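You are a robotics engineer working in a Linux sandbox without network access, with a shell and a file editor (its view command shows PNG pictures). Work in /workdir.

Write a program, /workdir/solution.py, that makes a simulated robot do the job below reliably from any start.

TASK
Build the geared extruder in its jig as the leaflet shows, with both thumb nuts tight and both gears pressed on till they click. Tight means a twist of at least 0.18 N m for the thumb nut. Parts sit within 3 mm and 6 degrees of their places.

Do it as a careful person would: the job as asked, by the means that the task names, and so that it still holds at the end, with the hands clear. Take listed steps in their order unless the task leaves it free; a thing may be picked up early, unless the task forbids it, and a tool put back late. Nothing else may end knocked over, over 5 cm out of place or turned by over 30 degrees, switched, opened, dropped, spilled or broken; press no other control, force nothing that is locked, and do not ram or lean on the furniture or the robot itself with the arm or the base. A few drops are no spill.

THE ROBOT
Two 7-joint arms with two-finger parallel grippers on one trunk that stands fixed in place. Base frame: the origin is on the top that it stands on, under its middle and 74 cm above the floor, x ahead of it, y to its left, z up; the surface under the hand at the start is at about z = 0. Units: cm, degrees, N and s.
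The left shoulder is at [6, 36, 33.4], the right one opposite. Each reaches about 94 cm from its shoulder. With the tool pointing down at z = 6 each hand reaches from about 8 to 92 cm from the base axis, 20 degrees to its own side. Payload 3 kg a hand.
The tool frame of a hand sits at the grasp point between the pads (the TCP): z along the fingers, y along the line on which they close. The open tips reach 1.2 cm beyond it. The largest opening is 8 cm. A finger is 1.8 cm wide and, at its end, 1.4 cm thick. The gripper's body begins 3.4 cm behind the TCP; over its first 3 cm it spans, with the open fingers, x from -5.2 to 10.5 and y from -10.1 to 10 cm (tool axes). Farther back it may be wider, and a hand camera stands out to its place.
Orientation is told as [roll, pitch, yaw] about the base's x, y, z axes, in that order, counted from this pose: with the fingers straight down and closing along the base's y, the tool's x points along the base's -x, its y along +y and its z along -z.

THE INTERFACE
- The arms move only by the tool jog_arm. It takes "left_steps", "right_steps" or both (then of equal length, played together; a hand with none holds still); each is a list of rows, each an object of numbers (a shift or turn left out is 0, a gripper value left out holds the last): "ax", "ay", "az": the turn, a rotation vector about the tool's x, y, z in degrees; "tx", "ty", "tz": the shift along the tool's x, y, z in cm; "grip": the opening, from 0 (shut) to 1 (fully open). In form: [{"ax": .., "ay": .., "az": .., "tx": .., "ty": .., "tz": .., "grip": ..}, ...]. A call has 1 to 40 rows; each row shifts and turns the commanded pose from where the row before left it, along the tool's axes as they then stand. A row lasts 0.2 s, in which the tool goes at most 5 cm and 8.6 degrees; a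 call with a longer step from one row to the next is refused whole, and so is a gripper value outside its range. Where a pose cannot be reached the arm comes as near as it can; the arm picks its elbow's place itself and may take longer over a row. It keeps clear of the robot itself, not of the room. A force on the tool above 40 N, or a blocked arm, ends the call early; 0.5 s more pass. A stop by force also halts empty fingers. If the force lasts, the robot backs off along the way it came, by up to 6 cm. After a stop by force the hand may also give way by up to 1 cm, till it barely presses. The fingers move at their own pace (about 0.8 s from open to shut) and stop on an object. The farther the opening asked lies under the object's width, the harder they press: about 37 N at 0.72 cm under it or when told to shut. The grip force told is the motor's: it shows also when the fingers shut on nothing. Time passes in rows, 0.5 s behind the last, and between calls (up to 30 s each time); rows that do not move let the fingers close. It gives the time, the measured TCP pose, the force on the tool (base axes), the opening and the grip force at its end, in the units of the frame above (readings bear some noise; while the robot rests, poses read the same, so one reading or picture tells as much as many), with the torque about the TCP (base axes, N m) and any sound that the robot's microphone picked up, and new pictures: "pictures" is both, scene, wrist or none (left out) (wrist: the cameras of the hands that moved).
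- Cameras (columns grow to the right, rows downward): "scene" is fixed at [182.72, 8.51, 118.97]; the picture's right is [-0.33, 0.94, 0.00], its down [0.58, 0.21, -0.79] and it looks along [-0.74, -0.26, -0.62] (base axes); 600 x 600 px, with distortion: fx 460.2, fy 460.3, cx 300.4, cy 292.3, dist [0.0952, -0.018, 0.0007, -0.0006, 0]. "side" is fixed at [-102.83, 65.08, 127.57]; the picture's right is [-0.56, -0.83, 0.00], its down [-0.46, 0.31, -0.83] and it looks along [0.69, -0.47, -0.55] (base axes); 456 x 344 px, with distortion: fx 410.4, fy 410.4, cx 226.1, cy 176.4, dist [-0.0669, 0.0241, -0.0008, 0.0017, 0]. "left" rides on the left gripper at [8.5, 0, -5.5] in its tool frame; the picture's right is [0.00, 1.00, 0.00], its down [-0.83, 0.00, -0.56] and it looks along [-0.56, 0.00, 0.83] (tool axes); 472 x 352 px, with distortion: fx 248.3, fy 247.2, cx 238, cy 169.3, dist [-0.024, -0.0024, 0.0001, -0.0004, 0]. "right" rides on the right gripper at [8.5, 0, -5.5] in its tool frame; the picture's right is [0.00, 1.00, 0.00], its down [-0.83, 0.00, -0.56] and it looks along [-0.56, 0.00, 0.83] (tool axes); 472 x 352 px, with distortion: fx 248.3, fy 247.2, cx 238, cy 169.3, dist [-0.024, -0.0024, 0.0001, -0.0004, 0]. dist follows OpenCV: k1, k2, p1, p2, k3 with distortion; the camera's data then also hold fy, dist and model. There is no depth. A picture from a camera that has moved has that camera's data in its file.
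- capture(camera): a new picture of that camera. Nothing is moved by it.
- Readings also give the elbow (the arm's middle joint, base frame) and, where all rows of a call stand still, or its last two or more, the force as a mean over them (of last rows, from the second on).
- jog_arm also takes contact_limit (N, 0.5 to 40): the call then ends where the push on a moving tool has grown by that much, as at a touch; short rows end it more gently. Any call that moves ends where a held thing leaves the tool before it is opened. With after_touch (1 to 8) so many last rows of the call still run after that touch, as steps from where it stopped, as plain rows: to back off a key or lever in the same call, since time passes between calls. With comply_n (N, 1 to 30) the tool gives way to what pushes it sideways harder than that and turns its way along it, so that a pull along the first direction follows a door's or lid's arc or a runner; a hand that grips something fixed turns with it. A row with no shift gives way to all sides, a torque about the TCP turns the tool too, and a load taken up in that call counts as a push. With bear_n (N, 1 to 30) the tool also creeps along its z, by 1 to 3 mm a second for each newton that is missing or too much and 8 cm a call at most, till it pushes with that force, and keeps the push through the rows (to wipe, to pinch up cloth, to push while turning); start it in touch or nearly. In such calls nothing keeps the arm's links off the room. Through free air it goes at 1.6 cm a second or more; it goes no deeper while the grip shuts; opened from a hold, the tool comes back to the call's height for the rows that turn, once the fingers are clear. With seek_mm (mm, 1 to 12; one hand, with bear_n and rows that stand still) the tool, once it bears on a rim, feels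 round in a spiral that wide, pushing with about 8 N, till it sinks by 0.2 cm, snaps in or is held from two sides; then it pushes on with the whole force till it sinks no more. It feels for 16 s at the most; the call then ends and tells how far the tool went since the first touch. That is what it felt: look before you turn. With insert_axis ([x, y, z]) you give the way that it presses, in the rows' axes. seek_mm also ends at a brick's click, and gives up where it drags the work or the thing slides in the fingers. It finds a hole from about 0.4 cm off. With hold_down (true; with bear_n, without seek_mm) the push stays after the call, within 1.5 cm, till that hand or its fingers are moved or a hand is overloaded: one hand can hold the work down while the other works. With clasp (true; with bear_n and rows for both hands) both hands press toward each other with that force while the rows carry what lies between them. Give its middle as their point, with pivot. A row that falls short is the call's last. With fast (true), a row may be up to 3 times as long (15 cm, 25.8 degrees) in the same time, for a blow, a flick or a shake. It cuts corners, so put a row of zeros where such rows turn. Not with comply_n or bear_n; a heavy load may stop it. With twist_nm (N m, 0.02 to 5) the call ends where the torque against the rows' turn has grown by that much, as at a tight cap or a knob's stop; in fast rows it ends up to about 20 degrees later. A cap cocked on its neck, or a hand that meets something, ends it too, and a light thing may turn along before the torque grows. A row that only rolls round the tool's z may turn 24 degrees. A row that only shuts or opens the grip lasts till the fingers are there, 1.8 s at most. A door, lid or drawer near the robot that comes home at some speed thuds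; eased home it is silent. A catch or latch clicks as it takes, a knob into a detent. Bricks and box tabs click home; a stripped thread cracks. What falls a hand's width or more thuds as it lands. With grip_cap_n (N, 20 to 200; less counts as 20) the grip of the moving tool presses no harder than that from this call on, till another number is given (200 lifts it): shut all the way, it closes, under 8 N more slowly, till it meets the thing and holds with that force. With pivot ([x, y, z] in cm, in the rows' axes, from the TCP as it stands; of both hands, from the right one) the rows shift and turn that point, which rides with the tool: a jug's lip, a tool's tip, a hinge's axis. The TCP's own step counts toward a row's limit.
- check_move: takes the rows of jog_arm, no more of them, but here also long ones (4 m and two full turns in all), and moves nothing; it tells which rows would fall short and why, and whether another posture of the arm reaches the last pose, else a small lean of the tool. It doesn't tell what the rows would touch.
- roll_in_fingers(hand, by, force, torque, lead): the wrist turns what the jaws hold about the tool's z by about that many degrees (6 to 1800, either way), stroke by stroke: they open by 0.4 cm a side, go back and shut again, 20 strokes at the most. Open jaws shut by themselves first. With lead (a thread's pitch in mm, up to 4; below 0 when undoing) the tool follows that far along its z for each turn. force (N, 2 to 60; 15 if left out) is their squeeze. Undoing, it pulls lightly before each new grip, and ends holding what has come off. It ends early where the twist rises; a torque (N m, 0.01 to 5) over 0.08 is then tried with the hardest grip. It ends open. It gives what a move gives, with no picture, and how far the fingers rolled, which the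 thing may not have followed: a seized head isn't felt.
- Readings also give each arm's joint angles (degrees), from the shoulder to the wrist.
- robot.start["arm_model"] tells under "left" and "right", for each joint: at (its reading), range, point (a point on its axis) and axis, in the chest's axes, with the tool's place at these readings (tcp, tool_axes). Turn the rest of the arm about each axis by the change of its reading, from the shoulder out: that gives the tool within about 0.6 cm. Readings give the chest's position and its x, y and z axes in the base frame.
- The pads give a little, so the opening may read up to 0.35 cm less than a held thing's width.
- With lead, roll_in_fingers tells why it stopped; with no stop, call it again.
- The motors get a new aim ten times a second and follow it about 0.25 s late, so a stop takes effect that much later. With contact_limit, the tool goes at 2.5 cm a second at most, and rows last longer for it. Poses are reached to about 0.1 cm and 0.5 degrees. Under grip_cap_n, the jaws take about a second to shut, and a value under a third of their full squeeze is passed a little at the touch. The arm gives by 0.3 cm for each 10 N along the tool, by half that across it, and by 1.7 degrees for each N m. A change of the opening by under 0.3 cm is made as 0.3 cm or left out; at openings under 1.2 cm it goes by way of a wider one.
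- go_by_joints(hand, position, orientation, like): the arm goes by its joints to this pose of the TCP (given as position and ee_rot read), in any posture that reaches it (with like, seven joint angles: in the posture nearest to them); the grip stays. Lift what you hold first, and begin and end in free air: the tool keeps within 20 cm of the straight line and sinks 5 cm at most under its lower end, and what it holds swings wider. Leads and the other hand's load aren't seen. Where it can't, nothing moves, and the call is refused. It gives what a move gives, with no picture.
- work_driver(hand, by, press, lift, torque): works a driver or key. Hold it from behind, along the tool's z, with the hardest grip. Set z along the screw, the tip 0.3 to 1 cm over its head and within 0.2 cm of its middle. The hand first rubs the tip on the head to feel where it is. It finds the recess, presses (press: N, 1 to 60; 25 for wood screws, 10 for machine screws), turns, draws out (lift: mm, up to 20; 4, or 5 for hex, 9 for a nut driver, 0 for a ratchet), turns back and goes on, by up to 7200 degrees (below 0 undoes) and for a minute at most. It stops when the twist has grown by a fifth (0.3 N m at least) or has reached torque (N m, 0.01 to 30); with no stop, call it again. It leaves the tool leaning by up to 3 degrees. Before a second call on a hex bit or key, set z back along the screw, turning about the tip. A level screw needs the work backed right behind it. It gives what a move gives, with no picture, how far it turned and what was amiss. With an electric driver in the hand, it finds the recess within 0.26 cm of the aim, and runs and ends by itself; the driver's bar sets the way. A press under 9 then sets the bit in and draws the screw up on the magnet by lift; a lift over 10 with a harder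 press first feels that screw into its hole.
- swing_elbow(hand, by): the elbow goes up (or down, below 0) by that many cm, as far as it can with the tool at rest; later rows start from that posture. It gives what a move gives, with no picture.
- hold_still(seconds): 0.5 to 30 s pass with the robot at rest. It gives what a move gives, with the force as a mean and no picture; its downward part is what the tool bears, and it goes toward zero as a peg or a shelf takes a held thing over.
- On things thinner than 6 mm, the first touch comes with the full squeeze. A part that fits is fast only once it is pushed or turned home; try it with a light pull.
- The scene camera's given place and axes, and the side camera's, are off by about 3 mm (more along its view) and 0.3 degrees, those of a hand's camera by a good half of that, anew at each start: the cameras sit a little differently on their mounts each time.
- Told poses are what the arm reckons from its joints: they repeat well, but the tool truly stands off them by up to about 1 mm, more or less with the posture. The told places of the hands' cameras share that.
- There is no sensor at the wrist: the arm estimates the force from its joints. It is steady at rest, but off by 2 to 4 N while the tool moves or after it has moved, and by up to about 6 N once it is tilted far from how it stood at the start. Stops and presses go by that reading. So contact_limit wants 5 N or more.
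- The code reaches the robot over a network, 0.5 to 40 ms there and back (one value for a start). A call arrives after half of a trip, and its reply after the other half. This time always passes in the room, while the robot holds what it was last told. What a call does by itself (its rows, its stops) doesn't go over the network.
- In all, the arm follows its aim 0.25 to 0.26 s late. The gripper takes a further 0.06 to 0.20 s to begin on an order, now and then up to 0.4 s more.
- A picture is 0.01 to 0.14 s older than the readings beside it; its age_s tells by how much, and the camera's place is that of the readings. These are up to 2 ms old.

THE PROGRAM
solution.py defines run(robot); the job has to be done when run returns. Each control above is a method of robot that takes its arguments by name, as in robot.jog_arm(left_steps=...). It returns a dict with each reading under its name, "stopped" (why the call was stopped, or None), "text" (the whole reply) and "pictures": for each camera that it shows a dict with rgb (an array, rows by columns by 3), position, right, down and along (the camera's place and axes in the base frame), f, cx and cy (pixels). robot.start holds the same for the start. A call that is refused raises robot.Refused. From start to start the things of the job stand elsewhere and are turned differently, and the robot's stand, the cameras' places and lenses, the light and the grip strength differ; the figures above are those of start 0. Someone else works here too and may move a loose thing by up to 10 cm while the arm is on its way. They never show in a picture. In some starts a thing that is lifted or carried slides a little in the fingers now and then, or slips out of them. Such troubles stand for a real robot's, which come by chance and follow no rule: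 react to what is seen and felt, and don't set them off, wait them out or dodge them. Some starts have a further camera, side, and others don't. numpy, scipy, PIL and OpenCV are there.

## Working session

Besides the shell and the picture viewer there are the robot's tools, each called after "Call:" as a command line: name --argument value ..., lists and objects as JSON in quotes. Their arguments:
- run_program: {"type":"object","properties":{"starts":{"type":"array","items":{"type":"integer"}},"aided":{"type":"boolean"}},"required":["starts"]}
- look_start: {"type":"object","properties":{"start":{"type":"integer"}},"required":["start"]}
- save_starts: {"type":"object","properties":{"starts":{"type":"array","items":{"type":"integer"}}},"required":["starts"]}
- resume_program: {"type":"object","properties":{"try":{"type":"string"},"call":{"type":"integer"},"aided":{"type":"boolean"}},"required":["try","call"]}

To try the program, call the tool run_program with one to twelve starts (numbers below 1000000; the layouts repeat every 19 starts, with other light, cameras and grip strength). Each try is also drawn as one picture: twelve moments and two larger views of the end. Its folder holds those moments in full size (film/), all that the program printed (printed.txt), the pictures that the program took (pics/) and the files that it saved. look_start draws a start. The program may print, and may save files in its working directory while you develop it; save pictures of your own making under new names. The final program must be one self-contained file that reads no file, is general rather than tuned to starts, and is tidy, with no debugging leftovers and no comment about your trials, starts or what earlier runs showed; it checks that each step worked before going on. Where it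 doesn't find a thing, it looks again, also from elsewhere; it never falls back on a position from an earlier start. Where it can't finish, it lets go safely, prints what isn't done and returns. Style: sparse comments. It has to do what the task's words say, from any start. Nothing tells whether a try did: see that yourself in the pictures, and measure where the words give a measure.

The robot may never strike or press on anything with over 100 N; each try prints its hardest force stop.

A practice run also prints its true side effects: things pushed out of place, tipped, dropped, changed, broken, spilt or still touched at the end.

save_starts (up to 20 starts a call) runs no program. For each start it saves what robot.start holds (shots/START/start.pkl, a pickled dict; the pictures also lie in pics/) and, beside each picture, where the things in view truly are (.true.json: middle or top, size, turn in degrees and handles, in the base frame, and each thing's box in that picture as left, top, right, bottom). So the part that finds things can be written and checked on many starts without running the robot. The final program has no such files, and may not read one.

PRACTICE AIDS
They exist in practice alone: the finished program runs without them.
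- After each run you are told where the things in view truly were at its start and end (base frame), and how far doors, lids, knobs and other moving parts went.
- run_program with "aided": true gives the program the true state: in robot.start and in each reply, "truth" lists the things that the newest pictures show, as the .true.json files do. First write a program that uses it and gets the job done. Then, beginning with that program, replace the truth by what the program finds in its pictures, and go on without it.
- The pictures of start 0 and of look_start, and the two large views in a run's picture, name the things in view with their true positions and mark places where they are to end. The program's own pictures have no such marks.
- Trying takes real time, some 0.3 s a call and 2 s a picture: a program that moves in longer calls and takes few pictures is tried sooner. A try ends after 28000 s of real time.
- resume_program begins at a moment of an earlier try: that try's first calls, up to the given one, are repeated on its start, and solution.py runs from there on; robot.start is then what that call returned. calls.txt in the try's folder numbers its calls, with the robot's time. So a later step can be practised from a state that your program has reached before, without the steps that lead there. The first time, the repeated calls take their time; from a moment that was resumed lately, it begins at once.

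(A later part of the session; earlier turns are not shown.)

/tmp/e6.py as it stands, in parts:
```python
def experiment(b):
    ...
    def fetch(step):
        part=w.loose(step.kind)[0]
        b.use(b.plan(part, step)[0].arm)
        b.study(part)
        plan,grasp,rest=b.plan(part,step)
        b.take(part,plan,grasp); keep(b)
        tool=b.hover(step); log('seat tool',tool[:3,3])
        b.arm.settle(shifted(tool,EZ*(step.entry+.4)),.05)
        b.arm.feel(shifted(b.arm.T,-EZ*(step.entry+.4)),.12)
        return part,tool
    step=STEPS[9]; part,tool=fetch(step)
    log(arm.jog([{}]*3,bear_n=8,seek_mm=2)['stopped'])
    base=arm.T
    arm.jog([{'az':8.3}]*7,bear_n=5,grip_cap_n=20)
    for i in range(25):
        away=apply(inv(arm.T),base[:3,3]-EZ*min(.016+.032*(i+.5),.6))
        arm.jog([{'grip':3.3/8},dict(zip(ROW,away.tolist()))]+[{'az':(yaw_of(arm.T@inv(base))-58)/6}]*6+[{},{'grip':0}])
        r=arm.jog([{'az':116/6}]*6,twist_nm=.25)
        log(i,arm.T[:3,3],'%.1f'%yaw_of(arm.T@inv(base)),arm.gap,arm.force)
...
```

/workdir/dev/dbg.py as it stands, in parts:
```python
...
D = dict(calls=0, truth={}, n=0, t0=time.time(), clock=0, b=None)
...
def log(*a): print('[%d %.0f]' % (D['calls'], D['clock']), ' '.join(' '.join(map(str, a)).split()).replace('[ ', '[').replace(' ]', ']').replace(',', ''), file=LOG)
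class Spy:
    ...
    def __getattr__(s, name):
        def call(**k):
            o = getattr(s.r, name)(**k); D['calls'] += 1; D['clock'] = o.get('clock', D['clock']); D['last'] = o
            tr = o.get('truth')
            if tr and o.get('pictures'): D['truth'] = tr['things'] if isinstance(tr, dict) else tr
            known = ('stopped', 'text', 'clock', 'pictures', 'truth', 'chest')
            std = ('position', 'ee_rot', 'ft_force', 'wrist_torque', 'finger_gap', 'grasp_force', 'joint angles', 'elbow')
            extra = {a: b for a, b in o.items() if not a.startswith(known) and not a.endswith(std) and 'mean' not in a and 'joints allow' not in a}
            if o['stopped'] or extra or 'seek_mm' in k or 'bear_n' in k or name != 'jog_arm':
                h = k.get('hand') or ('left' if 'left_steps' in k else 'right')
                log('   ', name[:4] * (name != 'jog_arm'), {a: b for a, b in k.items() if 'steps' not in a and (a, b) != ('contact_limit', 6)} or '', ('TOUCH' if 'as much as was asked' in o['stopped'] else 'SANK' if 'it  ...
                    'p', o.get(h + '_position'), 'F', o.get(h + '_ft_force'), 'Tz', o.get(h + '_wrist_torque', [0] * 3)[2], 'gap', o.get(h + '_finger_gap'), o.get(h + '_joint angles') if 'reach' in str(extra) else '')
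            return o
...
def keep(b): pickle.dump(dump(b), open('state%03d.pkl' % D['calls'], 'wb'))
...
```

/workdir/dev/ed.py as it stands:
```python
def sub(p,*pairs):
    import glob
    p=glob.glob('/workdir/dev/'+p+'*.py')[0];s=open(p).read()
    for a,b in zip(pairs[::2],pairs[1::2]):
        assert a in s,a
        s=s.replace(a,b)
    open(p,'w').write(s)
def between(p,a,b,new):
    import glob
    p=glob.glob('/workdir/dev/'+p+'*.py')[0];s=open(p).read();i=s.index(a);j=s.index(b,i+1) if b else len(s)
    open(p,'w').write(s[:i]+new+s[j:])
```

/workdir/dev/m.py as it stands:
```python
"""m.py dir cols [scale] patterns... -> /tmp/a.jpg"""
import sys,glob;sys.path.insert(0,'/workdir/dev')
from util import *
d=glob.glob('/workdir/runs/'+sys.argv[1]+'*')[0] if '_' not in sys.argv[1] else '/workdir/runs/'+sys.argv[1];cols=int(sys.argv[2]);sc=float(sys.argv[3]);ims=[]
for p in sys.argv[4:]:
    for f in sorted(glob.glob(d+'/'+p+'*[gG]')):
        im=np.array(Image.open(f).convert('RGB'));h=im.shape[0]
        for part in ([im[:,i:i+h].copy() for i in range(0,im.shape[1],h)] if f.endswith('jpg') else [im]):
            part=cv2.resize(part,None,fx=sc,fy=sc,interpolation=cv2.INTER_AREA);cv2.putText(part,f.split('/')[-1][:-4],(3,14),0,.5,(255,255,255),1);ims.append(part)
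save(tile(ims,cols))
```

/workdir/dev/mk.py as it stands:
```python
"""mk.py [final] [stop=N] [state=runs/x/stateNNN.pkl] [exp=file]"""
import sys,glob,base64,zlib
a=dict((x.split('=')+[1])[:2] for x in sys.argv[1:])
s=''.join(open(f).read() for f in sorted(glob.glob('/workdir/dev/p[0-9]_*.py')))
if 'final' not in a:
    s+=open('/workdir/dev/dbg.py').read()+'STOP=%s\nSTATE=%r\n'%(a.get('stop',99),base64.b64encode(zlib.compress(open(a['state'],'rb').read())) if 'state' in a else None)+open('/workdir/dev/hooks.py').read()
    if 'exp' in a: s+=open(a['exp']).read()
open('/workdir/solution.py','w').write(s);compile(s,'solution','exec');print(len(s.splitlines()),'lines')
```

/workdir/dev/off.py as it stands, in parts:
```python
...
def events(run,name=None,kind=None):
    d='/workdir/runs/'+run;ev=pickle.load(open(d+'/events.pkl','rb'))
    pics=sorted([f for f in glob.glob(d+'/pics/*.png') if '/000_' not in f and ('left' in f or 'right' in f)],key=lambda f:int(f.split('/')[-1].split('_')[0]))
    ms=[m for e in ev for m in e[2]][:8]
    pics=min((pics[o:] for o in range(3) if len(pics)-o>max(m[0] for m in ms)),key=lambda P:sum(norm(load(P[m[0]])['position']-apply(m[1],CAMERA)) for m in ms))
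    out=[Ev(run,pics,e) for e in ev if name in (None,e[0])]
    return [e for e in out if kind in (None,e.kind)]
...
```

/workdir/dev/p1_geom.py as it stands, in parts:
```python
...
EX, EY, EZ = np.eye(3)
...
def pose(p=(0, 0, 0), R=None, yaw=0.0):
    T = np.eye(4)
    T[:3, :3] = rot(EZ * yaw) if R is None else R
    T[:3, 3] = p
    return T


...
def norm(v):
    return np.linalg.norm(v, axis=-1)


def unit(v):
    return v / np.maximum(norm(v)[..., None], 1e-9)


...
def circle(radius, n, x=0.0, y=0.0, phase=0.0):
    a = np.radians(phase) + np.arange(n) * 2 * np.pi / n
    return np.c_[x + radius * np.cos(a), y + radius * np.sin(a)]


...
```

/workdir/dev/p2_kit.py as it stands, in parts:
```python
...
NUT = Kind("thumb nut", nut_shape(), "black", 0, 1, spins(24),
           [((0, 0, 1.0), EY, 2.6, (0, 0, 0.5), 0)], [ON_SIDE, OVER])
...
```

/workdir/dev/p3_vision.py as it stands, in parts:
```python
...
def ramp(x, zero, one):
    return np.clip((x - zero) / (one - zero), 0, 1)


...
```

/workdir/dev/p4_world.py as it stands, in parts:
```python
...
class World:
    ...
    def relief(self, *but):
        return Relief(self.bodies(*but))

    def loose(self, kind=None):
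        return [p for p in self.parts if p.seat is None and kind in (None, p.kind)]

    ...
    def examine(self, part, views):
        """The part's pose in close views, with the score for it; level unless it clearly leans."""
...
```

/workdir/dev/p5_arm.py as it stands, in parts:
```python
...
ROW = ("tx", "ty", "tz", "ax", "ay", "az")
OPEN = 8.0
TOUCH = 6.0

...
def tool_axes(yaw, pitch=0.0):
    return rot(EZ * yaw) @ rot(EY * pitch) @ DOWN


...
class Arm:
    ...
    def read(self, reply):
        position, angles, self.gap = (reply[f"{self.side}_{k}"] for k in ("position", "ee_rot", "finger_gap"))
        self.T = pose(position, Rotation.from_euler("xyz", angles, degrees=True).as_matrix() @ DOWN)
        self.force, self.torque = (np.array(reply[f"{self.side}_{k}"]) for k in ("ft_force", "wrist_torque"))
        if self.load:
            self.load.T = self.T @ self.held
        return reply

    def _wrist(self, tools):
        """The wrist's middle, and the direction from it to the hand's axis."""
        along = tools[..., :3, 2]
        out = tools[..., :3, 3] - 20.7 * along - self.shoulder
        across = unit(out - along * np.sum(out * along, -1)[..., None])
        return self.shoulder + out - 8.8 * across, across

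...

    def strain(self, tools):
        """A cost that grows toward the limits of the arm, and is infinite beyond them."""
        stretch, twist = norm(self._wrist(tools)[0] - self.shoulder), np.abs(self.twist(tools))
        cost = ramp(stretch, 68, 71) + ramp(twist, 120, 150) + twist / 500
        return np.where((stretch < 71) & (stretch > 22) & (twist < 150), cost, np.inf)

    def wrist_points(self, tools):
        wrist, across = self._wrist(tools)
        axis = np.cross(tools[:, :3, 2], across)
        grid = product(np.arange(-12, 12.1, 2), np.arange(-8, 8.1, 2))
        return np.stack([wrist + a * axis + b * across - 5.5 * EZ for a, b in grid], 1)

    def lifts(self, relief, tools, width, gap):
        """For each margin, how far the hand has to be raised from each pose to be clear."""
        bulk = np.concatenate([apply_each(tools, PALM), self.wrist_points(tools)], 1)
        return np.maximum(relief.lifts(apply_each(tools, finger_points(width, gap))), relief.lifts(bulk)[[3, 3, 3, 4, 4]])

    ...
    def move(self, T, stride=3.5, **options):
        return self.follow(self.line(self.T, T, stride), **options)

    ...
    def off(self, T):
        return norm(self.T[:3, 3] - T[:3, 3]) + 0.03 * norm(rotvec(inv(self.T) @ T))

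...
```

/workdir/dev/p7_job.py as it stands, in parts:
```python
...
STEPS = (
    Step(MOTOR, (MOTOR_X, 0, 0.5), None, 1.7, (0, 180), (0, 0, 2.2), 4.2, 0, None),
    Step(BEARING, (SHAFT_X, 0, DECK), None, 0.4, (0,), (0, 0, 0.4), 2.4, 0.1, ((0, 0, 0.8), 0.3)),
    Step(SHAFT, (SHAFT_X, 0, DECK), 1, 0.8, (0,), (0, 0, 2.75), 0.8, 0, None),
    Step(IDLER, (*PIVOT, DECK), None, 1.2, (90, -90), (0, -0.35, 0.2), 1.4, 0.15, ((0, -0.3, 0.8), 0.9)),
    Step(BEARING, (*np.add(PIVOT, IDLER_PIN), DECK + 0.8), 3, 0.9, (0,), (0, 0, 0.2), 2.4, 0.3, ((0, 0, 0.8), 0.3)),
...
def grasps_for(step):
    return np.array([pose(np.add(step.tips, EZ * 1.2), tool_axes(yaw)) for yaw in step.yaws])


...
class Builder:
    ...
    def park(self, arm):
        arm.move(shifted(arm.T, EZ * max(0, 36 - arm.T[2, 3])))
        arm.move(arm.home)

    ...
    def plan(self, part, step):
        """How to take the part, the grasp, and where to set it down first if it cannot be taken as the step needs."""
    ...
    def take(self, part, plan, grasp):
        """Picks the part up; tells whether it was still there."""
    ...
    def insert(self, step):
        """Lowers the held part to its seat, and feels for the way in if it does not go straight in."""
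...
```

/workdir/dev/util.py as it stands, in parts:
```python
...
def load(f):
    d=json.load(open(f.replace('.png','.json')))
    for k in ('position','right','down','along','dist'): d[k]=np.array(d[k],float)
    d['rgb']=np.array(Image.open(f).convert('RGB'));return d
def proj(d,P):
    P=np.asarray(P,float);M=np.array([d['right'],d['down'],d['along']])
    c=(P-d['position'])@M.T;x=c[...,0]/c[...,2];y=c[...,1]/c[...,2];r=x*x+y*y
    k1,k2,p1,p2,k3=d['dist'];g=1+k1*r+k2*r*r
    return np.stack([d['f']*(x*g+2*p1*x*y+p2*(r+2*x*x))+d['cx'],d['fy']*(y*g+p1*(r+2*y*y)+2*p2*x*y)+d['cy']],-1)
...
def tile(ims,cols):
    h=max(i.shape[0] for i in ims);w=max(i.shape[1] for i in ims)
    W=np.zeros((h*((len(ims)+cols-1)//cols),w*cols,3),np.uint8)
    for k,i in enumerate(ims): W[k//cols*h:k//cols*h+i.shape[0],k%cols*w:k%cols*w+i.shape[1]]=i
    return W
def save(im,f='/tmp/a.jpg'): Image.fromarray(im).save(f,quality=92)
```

Call:
resume_program --try "015_start0" --call 354 --aided true

```text
start 0: the program ran to its end; ended at 1028 s after 14 calls; force stops 0; side effects: ex nut0 is still touched; picture: runs/018_start0/film.png
truly, at the start (base frame, cm): extruder motor middle [72.5, 13.0, 4.0], turned -129.0 degrees; sealed bearing middle [75.7, -3.0, 2.0], turned 180.0 degrees; drive shaft middle [64.2, -3.0, 3.4], turned 180.0 degrees; idler arm middle [73.0, -14.5, 1.8], turned 103.0 degrees; sealed bearing middle [70.2, -3.0, 2.0], turned 180.0 degrees; idler spring middle [77.8, 6.7, 1.4], turned -98.0 degrees; filament guide middle [38.6, -1.7, 1.8], turned -112.0 degrees; cover plate middle [47.7, -9.0, 2.1], turned -180.0 degrees; thumb nut middle [14.9, 1.4, 1.6], turned 125.0 degrees; thumb nut middle [22.8, -0.8, 1.6], turned 141.0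 degrees; small gear middle [15.5, -12.4, 1.9], turned 83.0 degrees; large gear middle [29.5, -10.7, 1.9], turned -111.0 degrees; extruder leaflet middle [47.5, -30.2, 13.3], turned 180.0 degrees; extruder frame middle [47.7, 6.0, 3.6], turned -180.0 degrees; extruder kit board middle [47.7, -1.5, 1.0], turned -180.0 degrees
truly, at the end (base frame, cm): extruder motor middle [50.8, 6.0, 4.5], turned -90.0 degrees; drive shaft middle [46.3, 6.0, 5.5], turned -99.0 degrees; idler arm middle [43.8, 6.8, 4.0], turned -178.0 degrees; filament guide middle [45.9, 8.8, 4.0], turned -180.0 degrees; cover plate middle [47.6, 6.0, 5.5], turned -180.0 degrees; thumb nut middle [29.8, 3.3, 10.5], turned 97.0 degrees; thumb nut middle [41.1, 6.0, 6.6], turned -13.0 degrees; small gear middle [15.5, -12.4, 1.9], turned 83.0 degrees; large gear middle [29.5, -10.7, 1.9], turned -111.0 degrees; extruder frame middle [47.6, 6.0, 3.6], turned -180.0 degrees; extruder kit board middle [47.7, -1.5, 1.0], turned -180.0 degrees; extruder leaflet middle [47.5, -30.2, 13.3], turned 180.0 degrees
Mishap('the arm did not get there (None)')
built 9
```

```bash
cd /workdir && cat runs/018_start0/log.txt | cut -c1-300 | grep -v '^  ' | grep -v 'settle\|track'; python3 dev/m.py 018_start0 5 0.75 'd4*ex' 'd5*ex' 'd[45]*ld'
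```

```text
[354 0] plan 2.25 left gap 4.0 yaw 173 lean 5 direct
[358 1002] examine thumb nut 0.82 [14.92 1.32 0.81] yaw 17.0 tilt 0.0 | true [14.9 1.4 1.6] yaw 125.0 tilt 0 err [0.02 -0.08 -0.04]
[358 1002] plan 2.18 left gap 4.0 yaw -103 lean 15 tips [-0.16 0. 0.42] via [25.82 1.86 0.8] yaw 90.0 tilt 0.0
[367 1023] load gap 2.51 score 0.65 change [-0.03 0. -0.] [0. -0.01 -0.01] | true [14.9 1.4 4.5] yaw 125.0 tilt 0 err [-0.02 -0.07 0.07]
[368 1028] {' as far as the arm can': 'row 14 (row 14: joint 5 6 at its end (1 is at the shoulder); short by 1.9 cm and 4.0 degrees)'} p [29.86 3.39 11.32] F [-1.1 -1.7 0.8] Tz 0.15 gap 2.51 [37.7 23.7 7.6 123.5 -163.5 -32.7 78.7]
Traceback (most recent call last):
<run_path>.Mishap: the arm did not get there (None)
[368 1028] END real 115 cpu 11 built 9Traceback (most recent call last):
  File "/workdir/dev/m.py", line 10, in <module>
    save(tile(ims,cols))
         ~~~~^^^^^^^^^^
  File "/workdir/dev/util.py", line 26, in tile
    h=max(i.shape[0] for i in ims);w=max(i.shape[1] for i in ims)
ValueError: max() iterable argument is empty
```

View /tmp/a.jpg

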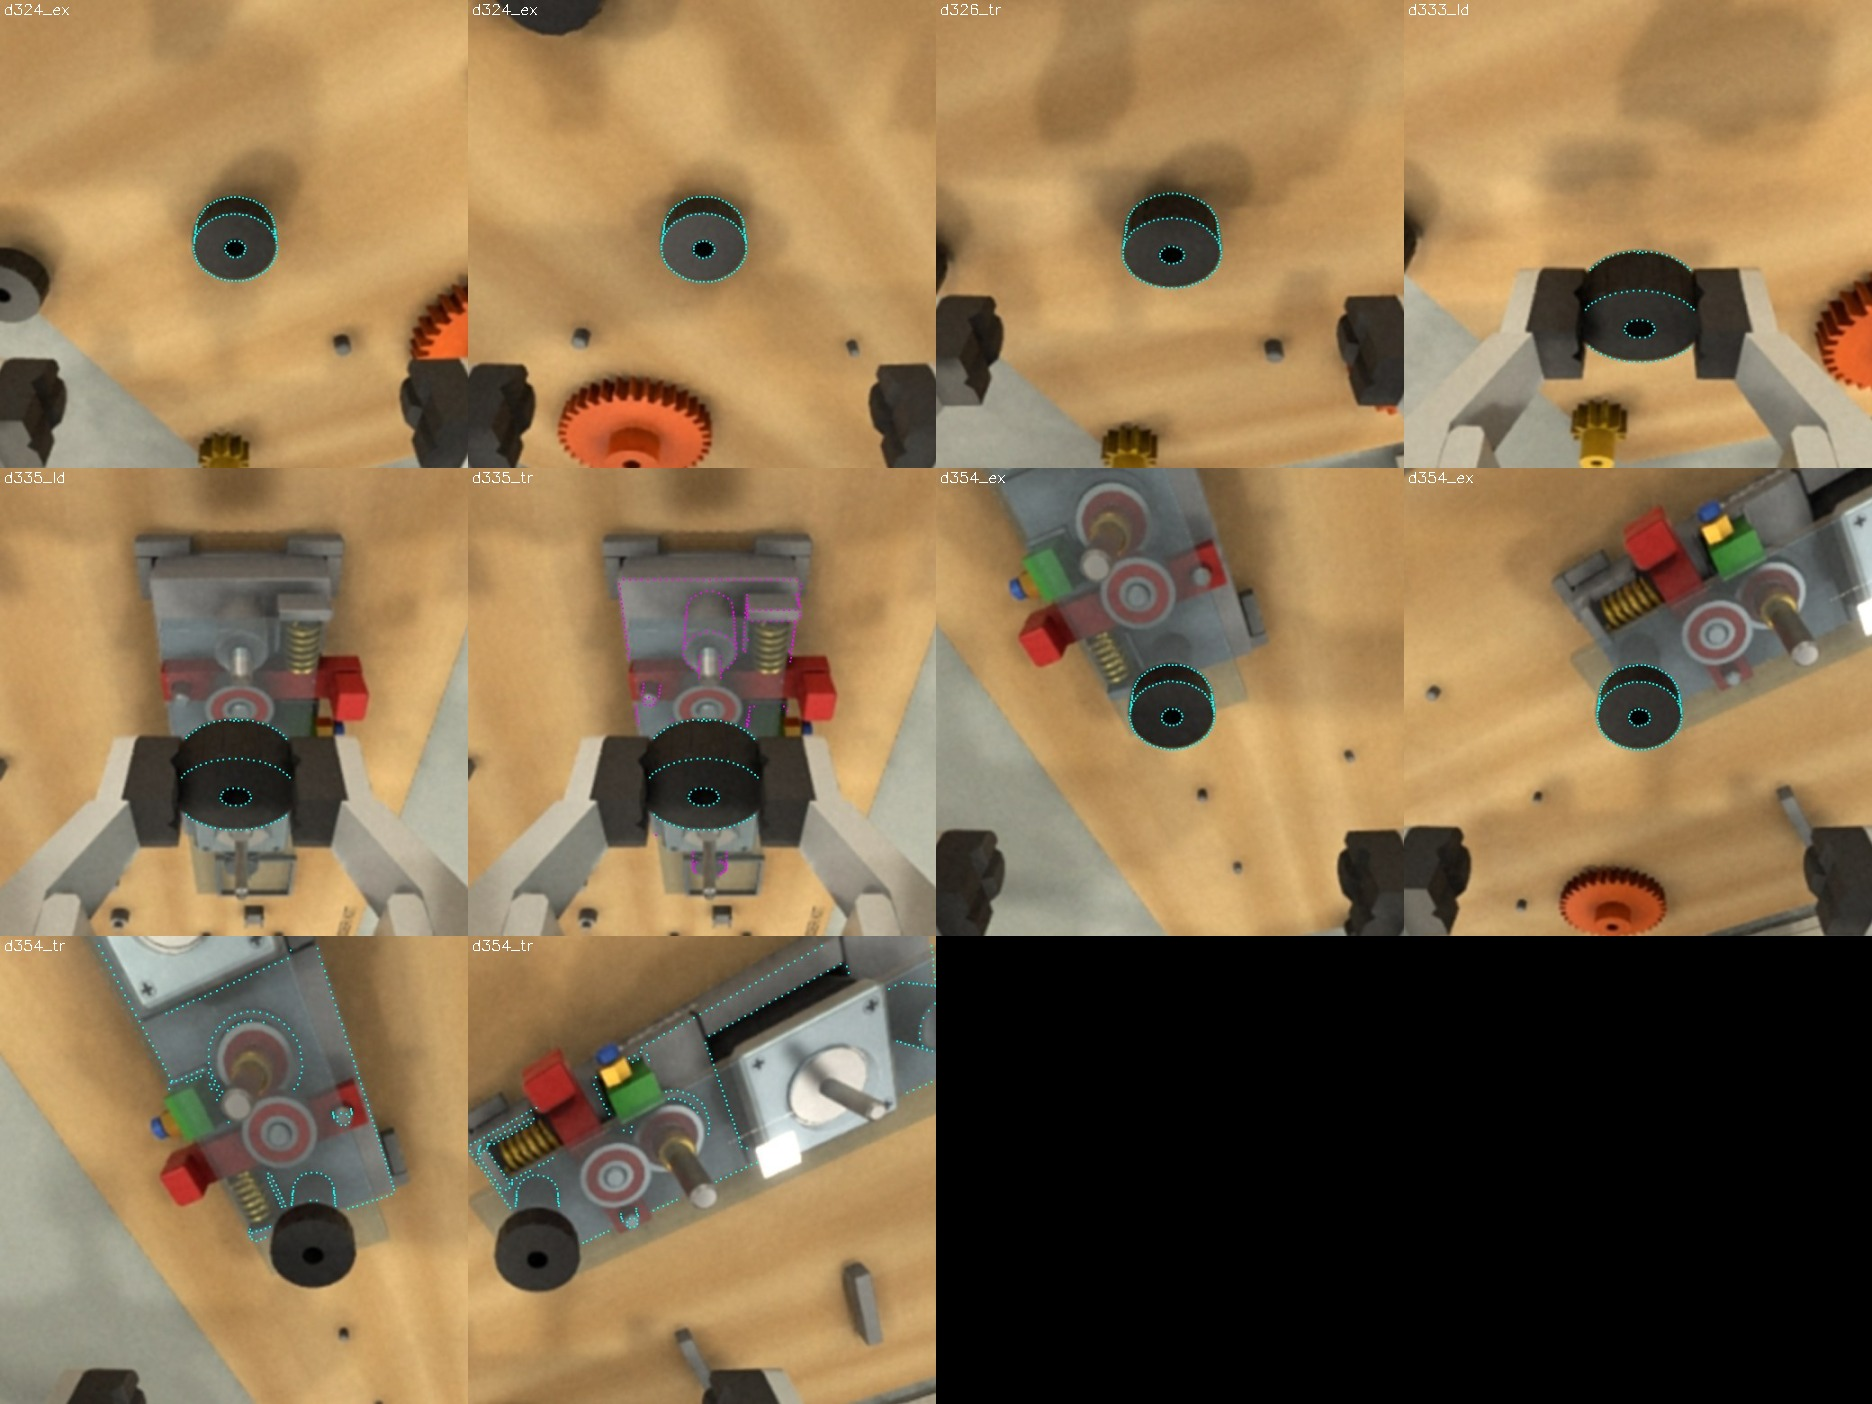

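```bash
cd /workdir && python3 - <<'E'
import pickle,numpy as np
s=pickle.load(open('shots/0/start.pkl','rb'))
m=s['arm_model']['left']
print(m if not isinstance(m,dict) else '\n'.join('%s %s'%(k,v) if k!='joints' else '\n'.join(map(str,v)) for k,v in m.items()))
print([j['range'] for j in s['arm_model']['right']['joints']])
E
grep -h "as far as\|reach" runs/0[01]*/log.txt runs/00*/printed.txt | cut -c1-330 | head
```

```text
at [6.58, -8.86, 5.94, 136.27, 1.17, 52.42, 11.83]
range [[-164.0, 164.0], [-99.0, 99.0], [-164.0, 164.0], [6.0, 174.0], [-164.0, 164.0], [-33.0, 179.0], [-209.0, 119.0]]
point [[6.0, 36.0, 0.0], [6.0, 36.0, 0.0], [1.17, 36.56, 31.23], [9.12, 34.78, 32.49], [43.84, 27.39, 15.68], [43.84, 27.39, 15.68], [52.48, 25.59, 5.0]]
axis [[0.0, 0.0, -1.0], [0.1145, 0.9934, 0.0], [0.1529, -0.0176, -0.9881], [0.2156, 0.9764, 0.0159], [-0.7771, 0.1616, 0.6082], [0.2034, 0.9791, -0.0003], [-0.0021, 0.0007, 1.0]]
slides [False, False, False, False, False, False, False]
tcp [52.5, 25.58, -5.0]
tool_axes [[-1.0, -0.0016, -0.0021], [-0.0016, 1.0, -0.0007], [0.0021, -0.0007, -1.0]]
[22 60] {' as far as the arm can': 'row 4 (row 4: the arm is stretched; short by 1.9 cm and 0.0 degrees)'} p [68.69 0.04 27.23] F [1.1 0.0 -1.7] Tz 0.17 gap 7.99 [20.8 63.8 22.6 26.4 -9.6 108.7 32.8]
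[368 1028] {' as far as the arm can': 'row 14 (row 14: joint 5 6 at its end (1 is at the shoulder); short by 1.9 cm and 4.0 degrees)'} p [29.86 3.39 11.32] F [-1.1 -1.7 0.8] Tz 0.15 gap 2.51 [37.7 23.7 7.6 123.5 -163.5 -32.7 78.7]
{'stopped': None, 'text': 'left hand would fall short: row 2 (row 2: the arm is stretched; short by 14.5 cm and 0.0 degrees; no clear posture reaches the last pose from here)', 'left hand would fall short': 'row 2 (row 2: the arm is stretched; short by 14.5 cm and 0.0 degrees; no clear posture reaches the last pose from here)', 
[20 40]     jog_ {}  {'left hand out of reach, approached as far as the arm can': 'row 6 (row 6: the arm is stretched; short by 2.0 cm and 1.0 degrees)', "left joints allow a turn about the tool's z of": [240.0, -90.0]} p [71.3, -0.15, 21.34] F [-0.1, 0.8, 0.7] Tz 0.05 gap 8.0
[4 12]     jog_ {}  {'left hand out of reach, approached as far as the arm can': 'row 7 (row 7: the arm is stretched; short by 1.7 cm and 0.0 degrees)'} p [71.58, 0.01, 21.43] F [-0.5, 0.0, 1.1] Tz 0.13 gap 8.0 [23.8, 68.1, 10.8, 25.9, -2.4, 100.3, 28.8]
[6 17]     jog_ {}  {'left hand out of reach, approached as far as the arm can': 'row 9 (row 9: the arm is stretched; short by 0.7 cm and 0.0 degrees)'} p [71.49, 0.03, 21.33] F [0.2, -0.3, 0.7] Tz 0.21 gap 8.0 [24.1, 69.8, 10.4, 22.8, -2.0, 101.7, 28.7]
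[8 23]     jog_ {}  {'left hand out of reach, approached as far as the arm can': 'row 14 (row 14: the arm is stretched; short by 0.6 cm and 0.0 degrees)'} p [71.41, 0.06, 21.22] F [-1.1, 0.2, 1.3] Tz 0.17 gap 8.0 [23.5, 67.0, 10.9, 28.1, -2.1, 99.6, 28.8]Traceback (most recent call last):
  File "<stdin>", line 5, in <module>
KeyError: 'joints'
```

```bash
cd /workdir
python3 - <<'E'
import sys; sys.path.insert(0,'dev')
from ed import *
between('p5','    def strain(','    def wrist_points','''    def bend(self, tools):
        """How far the hand is bent inward and sideways from the forearm's line, with the elbow up."""
        out = self._wrist(tools)[0] - self.shoulder
        stretch, ahead = norm(out), unit(out * (1, 1, 0))
        corner = np.arccos(np.clip((stretch ** 2 + FOREARM ** 2 - UPPER_ARM ** 2) / (2 * stretch * FOREARM), -1, 1))
        forearm = np.degrees(np.arccos(-out[..., 2] / stretch) - corner) - 12
        along = tools[..., :3, 2]
        hand = np.degrees(np.arctan2(np.sum(along * ahead, -1), -along[..., 2]))
        return forearm - hand, np.degrees(np.arcsin(np.abs(np.cross(ahead, along)[..., 2]).clip(0, 1)))

    def strain(self, tools):
        """A cost that grows toward the limits of the arm, and is infinite beyond them."""
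        stretch, twist = norm(self._wrist(tools)[0] - self.shoulder), np.abs(self.twist(tools))
        inward, sideways = self.bend(tools)
        cost = ramp(stretch, 68, 71) + ramp(twist, 120, 150) + twist / 500 + 1.5 * ramp(inward, 10, -15)
        steady = (inward > -15) & (sideways < np.maximum(1.5, 1.3 * (inward - 5)))
        return np.where((stretch < 71) & (stretch > 22) & (twist < 150) & steady, cost, np.inf)

''')
sub('p5','OPEN = 8.0\n','UPPER_ARM, FOREARM = 32.7, 39.3\nOPEN = 8.0\n','np.arange(-8, 8.1, 2)','np.arange(-6, 6.1, 2)')
E
python3 dev/mk.py state=runs/015_start0/state354.pkl exp=/tmp/e6.py
```

```text
1649 lines
```

Call:
resume_program --try "015_start0" --call 354 --aided true

```text
start 0: the program ran to its end; ended at 1090 s after 34 calls; force stops 0; side effects: none; picture: runs/019_start0/film.png
truly, at the start (base frame, cm): extruder motor middle [72.5, 13.0, 4.0], turned -129.0 degrees; sealed bearing middle [75.7, -3.0, 2.0], turned 180.0 degrees; drive shaft middle [64.2, -3.0, 3.4], turned 180.0 degrees; idler arm middle [73.0, -14.5, 1.8], turned 103.0 degrees; sealed bearing middle [70.2, -3.0, 2.0], turned 180.0 degrees; idler spring middle [77.8, 6.7, 1.4], turned -98.0 degrees; filament guide middle [38.6, -1.7, 1.8], turned -112.0 degrees; cover plate middle [47.7, -9.0, 2.1], turned -180.0 degrees; thumb nut middle [14.9, 1.4, 1.6], turned 125.0 degrees; thumb nut middle [22.8, -0.8, 1.6], turned 141.0 degrees; small gear middle [15.5, -12.4, 1.9], turned 83.0 degrees; large gear middle [29.5, -10.7, 1.9], turned -111.0 degrees; extruder leaflet middle [47.5, -30.2, 13.3], turned 180.0 degrees; extruder frame middle [47.7, 6.0, 3.6], turned -180.0 degrees; extruder kit board middle [47.7, -1.5, 1.0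], turned -180.0 degrees
truly, at the end (base frame, cm): extruder motor middle [50.7, 5.9, 4.5], turned -90.0 degrees; sealed bearing middle [44.2, 6.0, 4.2], turned 103.0 degrees; drive shaft middle [46.2, 5.9, 5.5], turned -99.0 degrees; idler arm middle [43.8, 6.7, 4.0], turned -179.0 degrees; sealed bearing middle [46.3, 5.9, 3.4], turned -123.0 degrees; idler spring middle [41.9, 8.0, 3.6], turned -180.0 degrees; filament guide middle [45.8, 9.0, 3.8], turned 180.0 degrees; cover plate middle [47.5, 5.9, 5.5], turned 180.0 degrees; thumb nut middle [54.2, 6.0, 7.1], turned 159.0 degrees; thumb nut middle [41.1, 6.0, 6.6], turned -13.0 degrees; small gear middle [15.5, -12.4, 1.9], turned 83.0 degrees; large gear middle [29.5, -10.7, 1.9], turned -111.0 degrees; extruder frame middle [47.6, 6.0, 3.6], turned 180.0 degrees; extruder kit board middle [47.6, -1.5, 1.0], turned -180.0 degrees; extruder leaflet middle [47.5, -30.2, 13.3], turned 180.0 degrees; white network lead middle [93.0, 6.0, 0.3]
Mishap('the thumb nut does not sit in its place')
built 9
```

```bash
cd /workdir && cat runs/019_start0/log.txt | cut -c1-300 | grep -v '^  ' | grep -v 'settle\|track'; python3 dev/m.py 019_start0 5 0.75 'd4*ex' 'd5*ex' 'd[45]*ld'
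```

```text
[354 0] plan 2.81 left gap 4.0 yaw -51 lean 21 tips [0.1 0. 0.61] via [25.82 1.86 0.8] yaw 60.0 tilt 0.0
[358 1004] examine thumb nut 0.85 [14.96 1.3 0.83] yaw 7.0 tilt 0.0 | true [14.9 1.4 1.6] yaw 125.0 tilt 0 err [0.06 -0.1 -0.02]
[358 1004] plan 2.53 left gap 4.0 yaw -53 lean 15 tips [0.16 0. 0.42] via [25.82 1.86 0.8] yaw 60.0 tilt 0.0
[368 1028] load gap 2.51 score 0.64 change [-0. 0. -0.] [0. -0.01 0.] | true [14.9 1.4 4.6] yaw 125.0 tilt 0 err [0.05 -0.07 -0.]
[370 1035] load gap 2.51 score 0.35 change [-0. 0. -0.] [0. -0.01 0.] | true [54.3 6.1 9.2] yaw -1.0 tilt 0 err [0.02 -0.04 0.03]
[370 1035] seat tool [54.17 6.04 7.35]
[375 1042] TOUCH p [54.16 6.05 7.99] F [-0.2 -0.2 1.5] Tz 0.17 gap 2.51
[376 1059] {'bear_n': 8 'seek_mm': 2} {' since the first touch': [-0.04 -0.17 0.0]} p [54.11 5.86 7.99] F [-1.2 6.7 13.6] Tz 0.38 gap 2.51
[376 1059] None
[377 1061] {'bear_n': 5 'grip_cap_n': 20} p [54.14 5.83 7.81] F [0.7 3.3 5.4] Tz 0.29 gap 2.6
[379 1065] {'twist_nm': 0.25} STOP:stopped in row 3 (left hand): the torque grew by the amount asked; the commanded pose is now the measured one p [53.87 5.74 7.79] F [-0.7 -2.9 0.6] Tz 0.25 gap 2.42
[379 1065] 0 [53.87 5.74 7.79] 33.4 2.42 [-0.7 -2.9 0.6]
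[380 1068] | true [54.2 5.9 7.1] yaw -87.0 tilt 0 err [0.15 0.14 -0.55]
[381 1077] {'twist_nm': 0.4 'pictures': 'wrist'} STOP:stopped in row 37 (left hand): the torque grew by the amount asked; the commanded pose is now the measured one p [54.24 5.7 7.65] F [0.7 0.4 1.7] Tz 0.24 gap 2.39
[381 1077] -40.92989864759495 | true [54.2 5.7 7.2] yaw 159.0 tilt 2 err [0.15 0.34 -0.65]
[388 1090] examine thumb nut 0.58 [54.28 5.97 6.38] yaw 19.5 tilt 0.0 | true [54.2 6.0 7.1] yaw 159.0 tilt 0 err [0.08 -0.03 0.03]
[388 1090] MISFIT [0.04 0.58 0.]
Traceback (most recent call last):
<run_path>.Mishap: the thumb nut does not sit in its place
[388 1090] END real 193 cpu 14 built 9Traceback (most recent call last):
  File "/workdir/dev/m.py", line 10, in <module>
    save(tile(ims,cols))
         ~~~~^^^^^^^^^^
  File "/workdir/dev/util.py", line 26, in tile
    h=max(i.shape[0] for i in ims);w=max(i.shape[1] for i in ims)
ValueError: max() iterable argument is empty
```

```bash
cd /workdir && cat > /tmp/t.py <<'E'
exec(open('/workdir/dev/off.py').read())
e=events('019_start0','examine',NUT)[0]
rob=types.SimpleNamespace(start=pickle.load(open('shots/0/start.pkl','rb')))
b=Builder(rob);b.world=e.world
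for a in b.arms:a.calibrated=True
p=e.part;p.T=e.world.examine(p,e.views)[1];rel=e.world.relief(p)
for a in b.arms:
    tools=np.array([p.T@S@grasps_for(STEPS[9])[0] for S in p.kind.alike[::3]])
    print(a.side,a.strain(tools),a.bend(tools)[0][0]);print(a.lifts(rel,tools,2.6,4)[[0,4]]);print(rel.lifts(a.wrist_points(tools))[:,0],a._wrist(tools)[0][0])
print([(q.kind.name,q.T[:3,3]) for q in e.world.loose()])
E
python3 /tmp/t.py
```

```text
left [0.97  inf 1.5  0.66 0.57 0.48 0.54 0.63] 2.2694179164755246
[[81.47 81.47 81.47 81.47 81.47 81.47 81.47 81.47]
 [81.47 81.47 81.47 81.47 81.47 81.47 81.47 81.47]]
[-11.53 -11.53 -11.53  81.47  81.47] [12.76  9.82 23.03]
right [0.53 0.44 0.35 0.35 0.44 0.53  inf  inf] 4.932654745632044
[[81.47 81.47 81.47 81.47 81.47 81.47 81.47 81.47]
 [81.47 81.47 81.47 81.47 81.47 81.47 81.47 81.47]]
[81.47 81.47 81.47 81.47 81.47] [12.9  -7.26 23.03]
[('large gear', array([ 29.61, -10.84,   0.72])), ('small gear', array([ 15.62, -12.34,   0.81])), ('thumb nut', array([14.96,  1.3 ,  0.83]))]
```

```bash
cd /workdir && cat > /tmp/t.py <<'E'
import sys;sys.path.insert(0,'dev')
from util import *
ims=[]
for n in ('scene','side'):
    d=load(f'start0/pics/000_{n}.png');W=np.array([43.84,27.39,49.1]);ax=np.array([.2034,.9791,0])
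    k=5;c=proj(d,W);M=np.array([[k,0,350-k*c[0]],[0,k,350-k*c[1]]]);im=cv2.warpAffine(d['rgb'],M,(700,700),flags=cv2.INTER_CUBIC)
    for a in (-12,-6,0,6,12):
        p=(M@np.r_[proj(d,W+a*ax),1]).astype(int);cv2.circle(im,tuple(p.tolist()),3,(255,0,0),-1);cv2.putText(im,str(a),tuple(p.tolist()),0,.6,(255,0,0),2)
    ims.append(im)
save(tile(ims,2))
E
python3 /tmp/t.py
```

```text
(no output)
```

View /tmp/a.jpg

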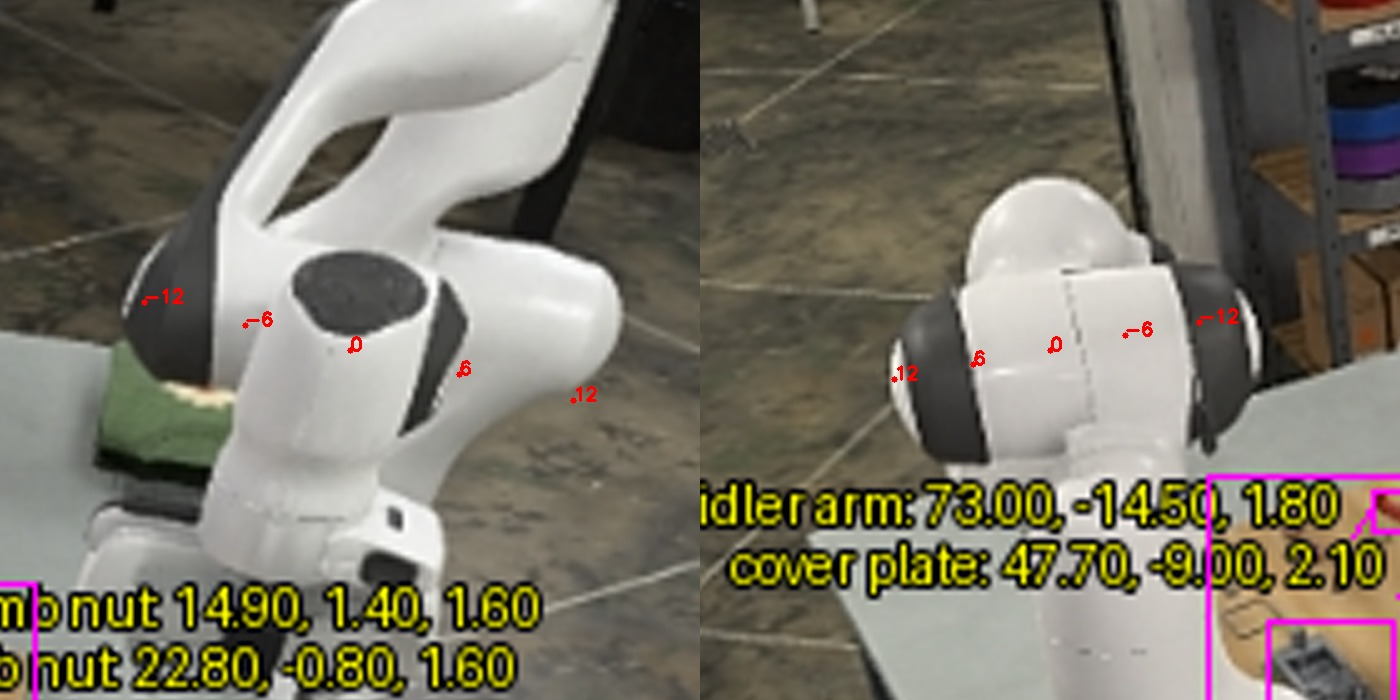

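```bash
cd /workdir && python3 - <<'E'
import sys; sys.path.insert(0,'dev')
from ed import *
sub('p5','np.arange(-12, 12.1, 2), np.arange(-6, 6.1, 2)','np.arange(-6, 12.1, 2), np.arange(-5, 5.1, 2)')
E
python3 /dev/stdin <<'E'
s=open('/tmp/e6.py').read()
s=s.replace("step=STEPS[9]; part,tool=fetch(step)","step=STEPS[9]; part,tool=fetch(step); arm=b.arm").replace("        b.take(part,plan,grasp); keep(b)","        assert rest is None and plan.arm is b.arm\n        b.take(part,plan,grasp); keep(b)")
open('/tmp/e6.py','w').write(s)
E
python3 dev/mk.py state=runs/015_start0/state354.pkl exp=/tmp/e6.py
```

```text
1650 lines
```

Call:
resume_program --try "015_start0" --call 354 --aided true

```text
start 0: the program ran to its end; ended at 1028 s after 11 calls; force stops 0; side effects: none; picture: runs/020_start0/film.png
truly, at the start (base frame, cm): extruder motor middle [72.5, 13.0, 4.0], turned -129.0 degrees; sealed bearing middle [75.7, -3.0, 2.0], turned 180.0 degrees; drive shaft middle [64.2, -3.0, 3.4], turned 180.0 degrees; idler arm middle [73.0, -14.5, 1.8], turned 103.0 degrees; sealed bearing middle [70.2, -3.0, 2.0], turned 180.0 degrees; idler spring middle [77.8, 6.7, 1.4], turned -98.0 degrees; filament guide middle [38.6, -1.7, 1.8], turned -112.0 degrees; cover plate middle [47.7, -9.0, 2.1], turned -180.0 degrees; thumb nut middle [14.9, 1.4, 1.6], turned 125.0 degrees; thumb nut middle [22.8, -0.8, 1.6], turned 141.0 degrees; small gear middle [15.5, -12.4, 1.9], turned 83.0 degrees; large gear middle [29.5, -10.7, 1.9], turned -111.0 degrees; extruder leaflet middle [47.5, -30.2, 13.3], turned 180.0 degrees; extruder frame middle [47.7, 6.0, 3.6], turned -180.0 degrees; extruder kit board middle [47.7, -1.5, 1.0], turned -180.0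 degrees
truly, at the end (base frame, cm): extruder motor middle [50.8, 6.0, 4.5], turned -90.0 degrees; sealed bearing middle [44.2, 6.0, 4.2], turned 104.0 degrees; drive shaft middle [46.3, 6.0, 5.5], turned -99.0 degrees; idler arm middle [43.8, 6.8, 4.0], turned -178.0 degrees; sealed bearing middle [46.3, 6.0, 3.4], turned -123.0 degrees; idler spring middle [42.0, 8.1, 3.6], turned -179.0 degrees; filament guide middle [45.9, 8.8, 4.0], turned -180.0 degrees; cover plate middle [47.6, 6.0, 5.5], turned -180.0 degrees; thumb nut middle [14.9, 1.4, 1.6], turned 125.0 degrees; thumb nut middle [41.1, 6.0, 6.6], turned -13.0 degrees; small gear middle [15.5, -12.4, 1.9], turned 83.0 degrees; large gear middle [29.5, -10.7, 1.9], turned -111.0 degrees; extruder frame middle [47.6, 6.0, 3.6], turned -180.0 degrees; extruder kit board middle [47.7, -1.5, 1.0], turned -180.0 degrees; extruder leaflet middle [47.5, -30.2, 13.3], turned 180.0 degrees
Mishap('the fingers met something beside the thumb nut')
built 9
```

```bash
cd /workdir && cat runs/020_start0/log.txt | cut -c1-300 | grep -v '^  ' | grep -v 'settle\|track'; python3 dev/m.py 020_start0 5 0.75 'd4*ex' 'd5*ex' 'd[45]*ld'
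```

```text
[354 0] plan 2.02 right gap 4.0 yaw 128 lean 7 direct
[360 1012] examine thumb nut 0.79 [14.89 1.45 0.79] yaw -14.4 tilt 0.0 | true [14.9 1.4 1.6] yaw 125.0 tilt 0 err [-0.01 0.05 -0.06]
[360 1012] plan 0.47 right gap 4.0 yaw 121 lean 0 direct
[365 1028] STOP:stopped in row 6 (right hand): the arm was blocked (forearm on something outside); the commanded pose is now the measured one {' something up to 46 N': '' 'e trunk or arm so far': '46 N' 'stops so far': 1} p [15.19 0.86 3.92] F [-0.2 1.1 -0.7] Tz 0.02 gap 3.97
Traceback (most recent call last):
<run_path>.Mishap: the fingers met something beside the thumb nut
[365 1028] END real 32 cpu 8 built 9Traceback (most recent call last):
  File "/workdir/dev/m.py", line 10, in <module>
    save(tile(ims,cols))
         ~~~~^^^^^^^^^^
  File "/workdir/dev/util.py", line 26, in tile
    h=max(i.shape[0] for i in ims);w=max(i.shape[1] for i in ims)
ValueError: max() iterable argument is empty
```

```bash
cd /workdir && ls runs/020_start0/film; cat runs/020_start0/log.txt | cut -c1-200 | head -8; python3 - <<'E'
from PIL import Image
print(Image.open('/workdir/runs/020_start0/film.png').size)
E
```

```text
00_993s.png
01_993s.png
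02_993s.png
03_993s.png
04_993s.png
05_993s.png
06_1028s.png
07_1028s.png
08_1028s.png
09_1028s.png
10_1028s.png
11_1028s.png
[354 0] plan 2.02 right gap 4.0 yaw 128 lean 7 direct
[360 1012] examine thumb nut 0.79 [14.89 1.45 0.79] yaw -14.4 tilt 0.0 | true [14.9 1.4 1.6] yaw 125.0 tilt 0 err [-0.01 0.05 -0.06]
[360 1012] plan 0.47 right gap 4.0 yaw 121 lean 0 direct
[362 1020] track thumb nut 0.68 moved [-0.01 -0.01 0.] -0.0
[364 1026] settle [0 0 4 2]
[365 1028] STOP:stopped in row 6 (right hand): the arm was blocked (forearm on something outside); the commanded pose is now the measured one {' something up to 46 N': '' 'e trunk or arm so far': '46 
Traceback (most recent call last):
  File "solution.py", line 1609, in run
(1280, 1000)
```

View /workdir/runs/020_start0/film.png

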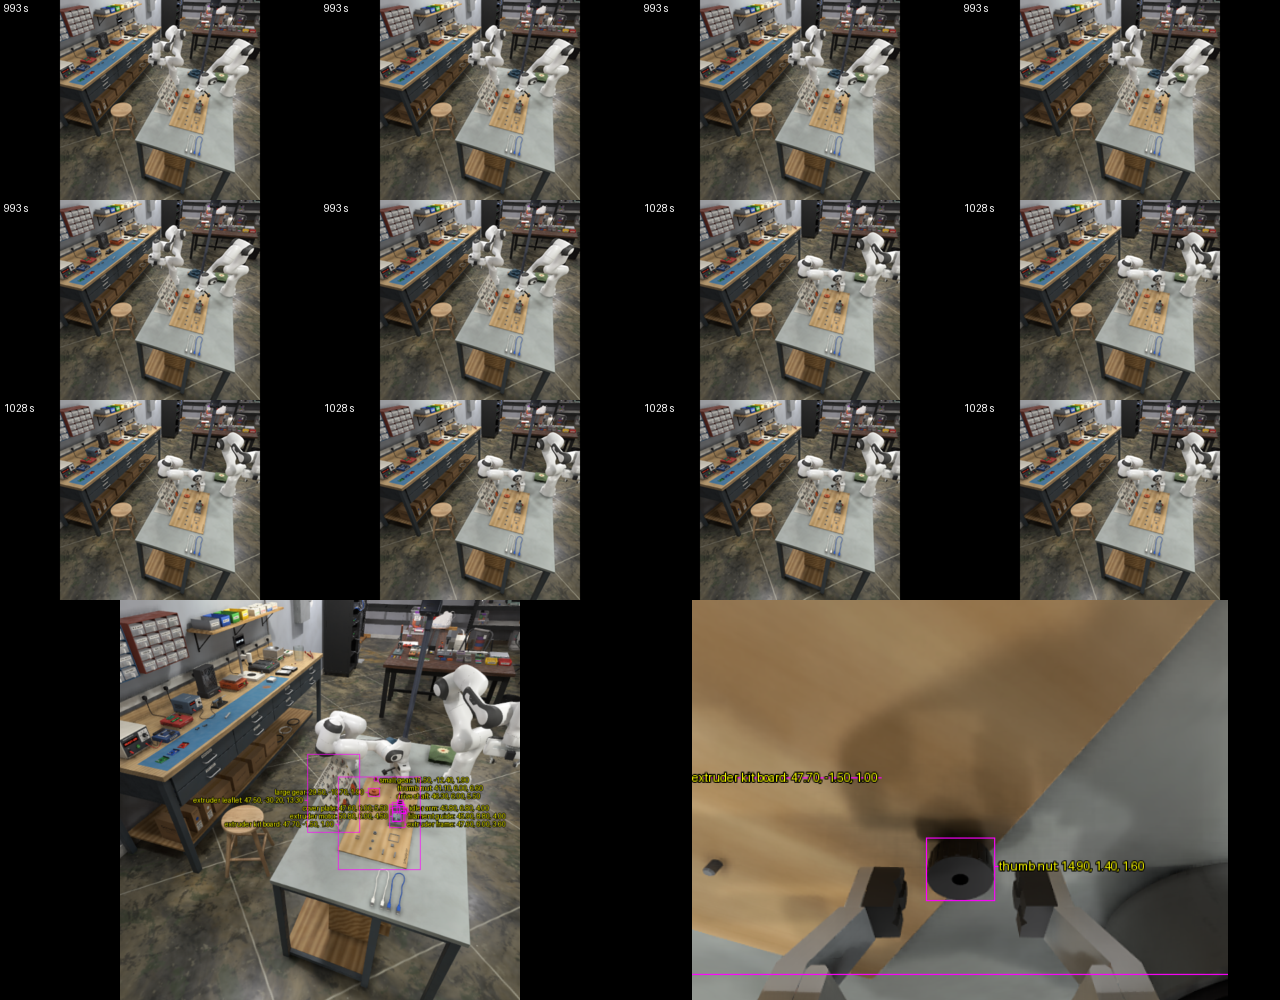

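```bash
cd /workdir
cat > /tmp/e7.py <<'E'
def experiment(b):
    def rep(a,tag):
        r=D['last'];W=a._wrist(a.T)[0]-a.shoulder;E=np.array(r[a.side+'_elbow'])-a.shoulder
        u=unit(W);up=unit(EZ-u*u[2]);e=E-u*(E@u)
        log(a.side,tag,a.T[:3,3].round(),'bend %.0f'%a.bend(a.T)[0],'swing %.0f'%np.degrees(np.arctan2(e@np.cross(u,up),e@up)),'elbow z',r[a.side+'_elbow'][2],np.rint(r[a.side+'_joint angles']).astype(int))
    for a in b.arms: b.park(a); rep(a,'home')
    for a in b.arms[::-1]:
        s=a.sign
        for p,yaw in (((15,0,38),-90*s),((15,0,22),-90*s),((15,0,16),-90*s),'up',((15,0,10),-90*s),((15,0,10),0),((47,6,14),0),((15,-10,14),0),((20,10,14),0),((47,6,14),0),((12,6,14),0),((47,6,14),0),((75,0,14),0),((47,6,14),0)) if 0 else [x if x!='up' else (None,0) for x in (((15,0,38),-90*s),((15,0,22),-90*s),((15,0,16),-90*s),'up',((15,0,10),-90*s),((15,0,10),0),((47,6,14),0),((17,-8,14),0),((20,8,14),0),((47,6,14),0),((15,3,14),0),((47,6,14),0),((75,0,14),0),((47,6,14),0))]:
            if p is None: a.read(b.robot.swing_elbow(hand=a.side,by=30)); rep(a,'swung'); continue
            a.move(pose(p,tool_axes(yaw))); rep(a,'')
        b.park(a); rep(a,'home')
E
python3 dev/mk.py state=runs/010_start0/state021.pkl exp=/tmp/e7.py
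```

```text
1626 lines
```

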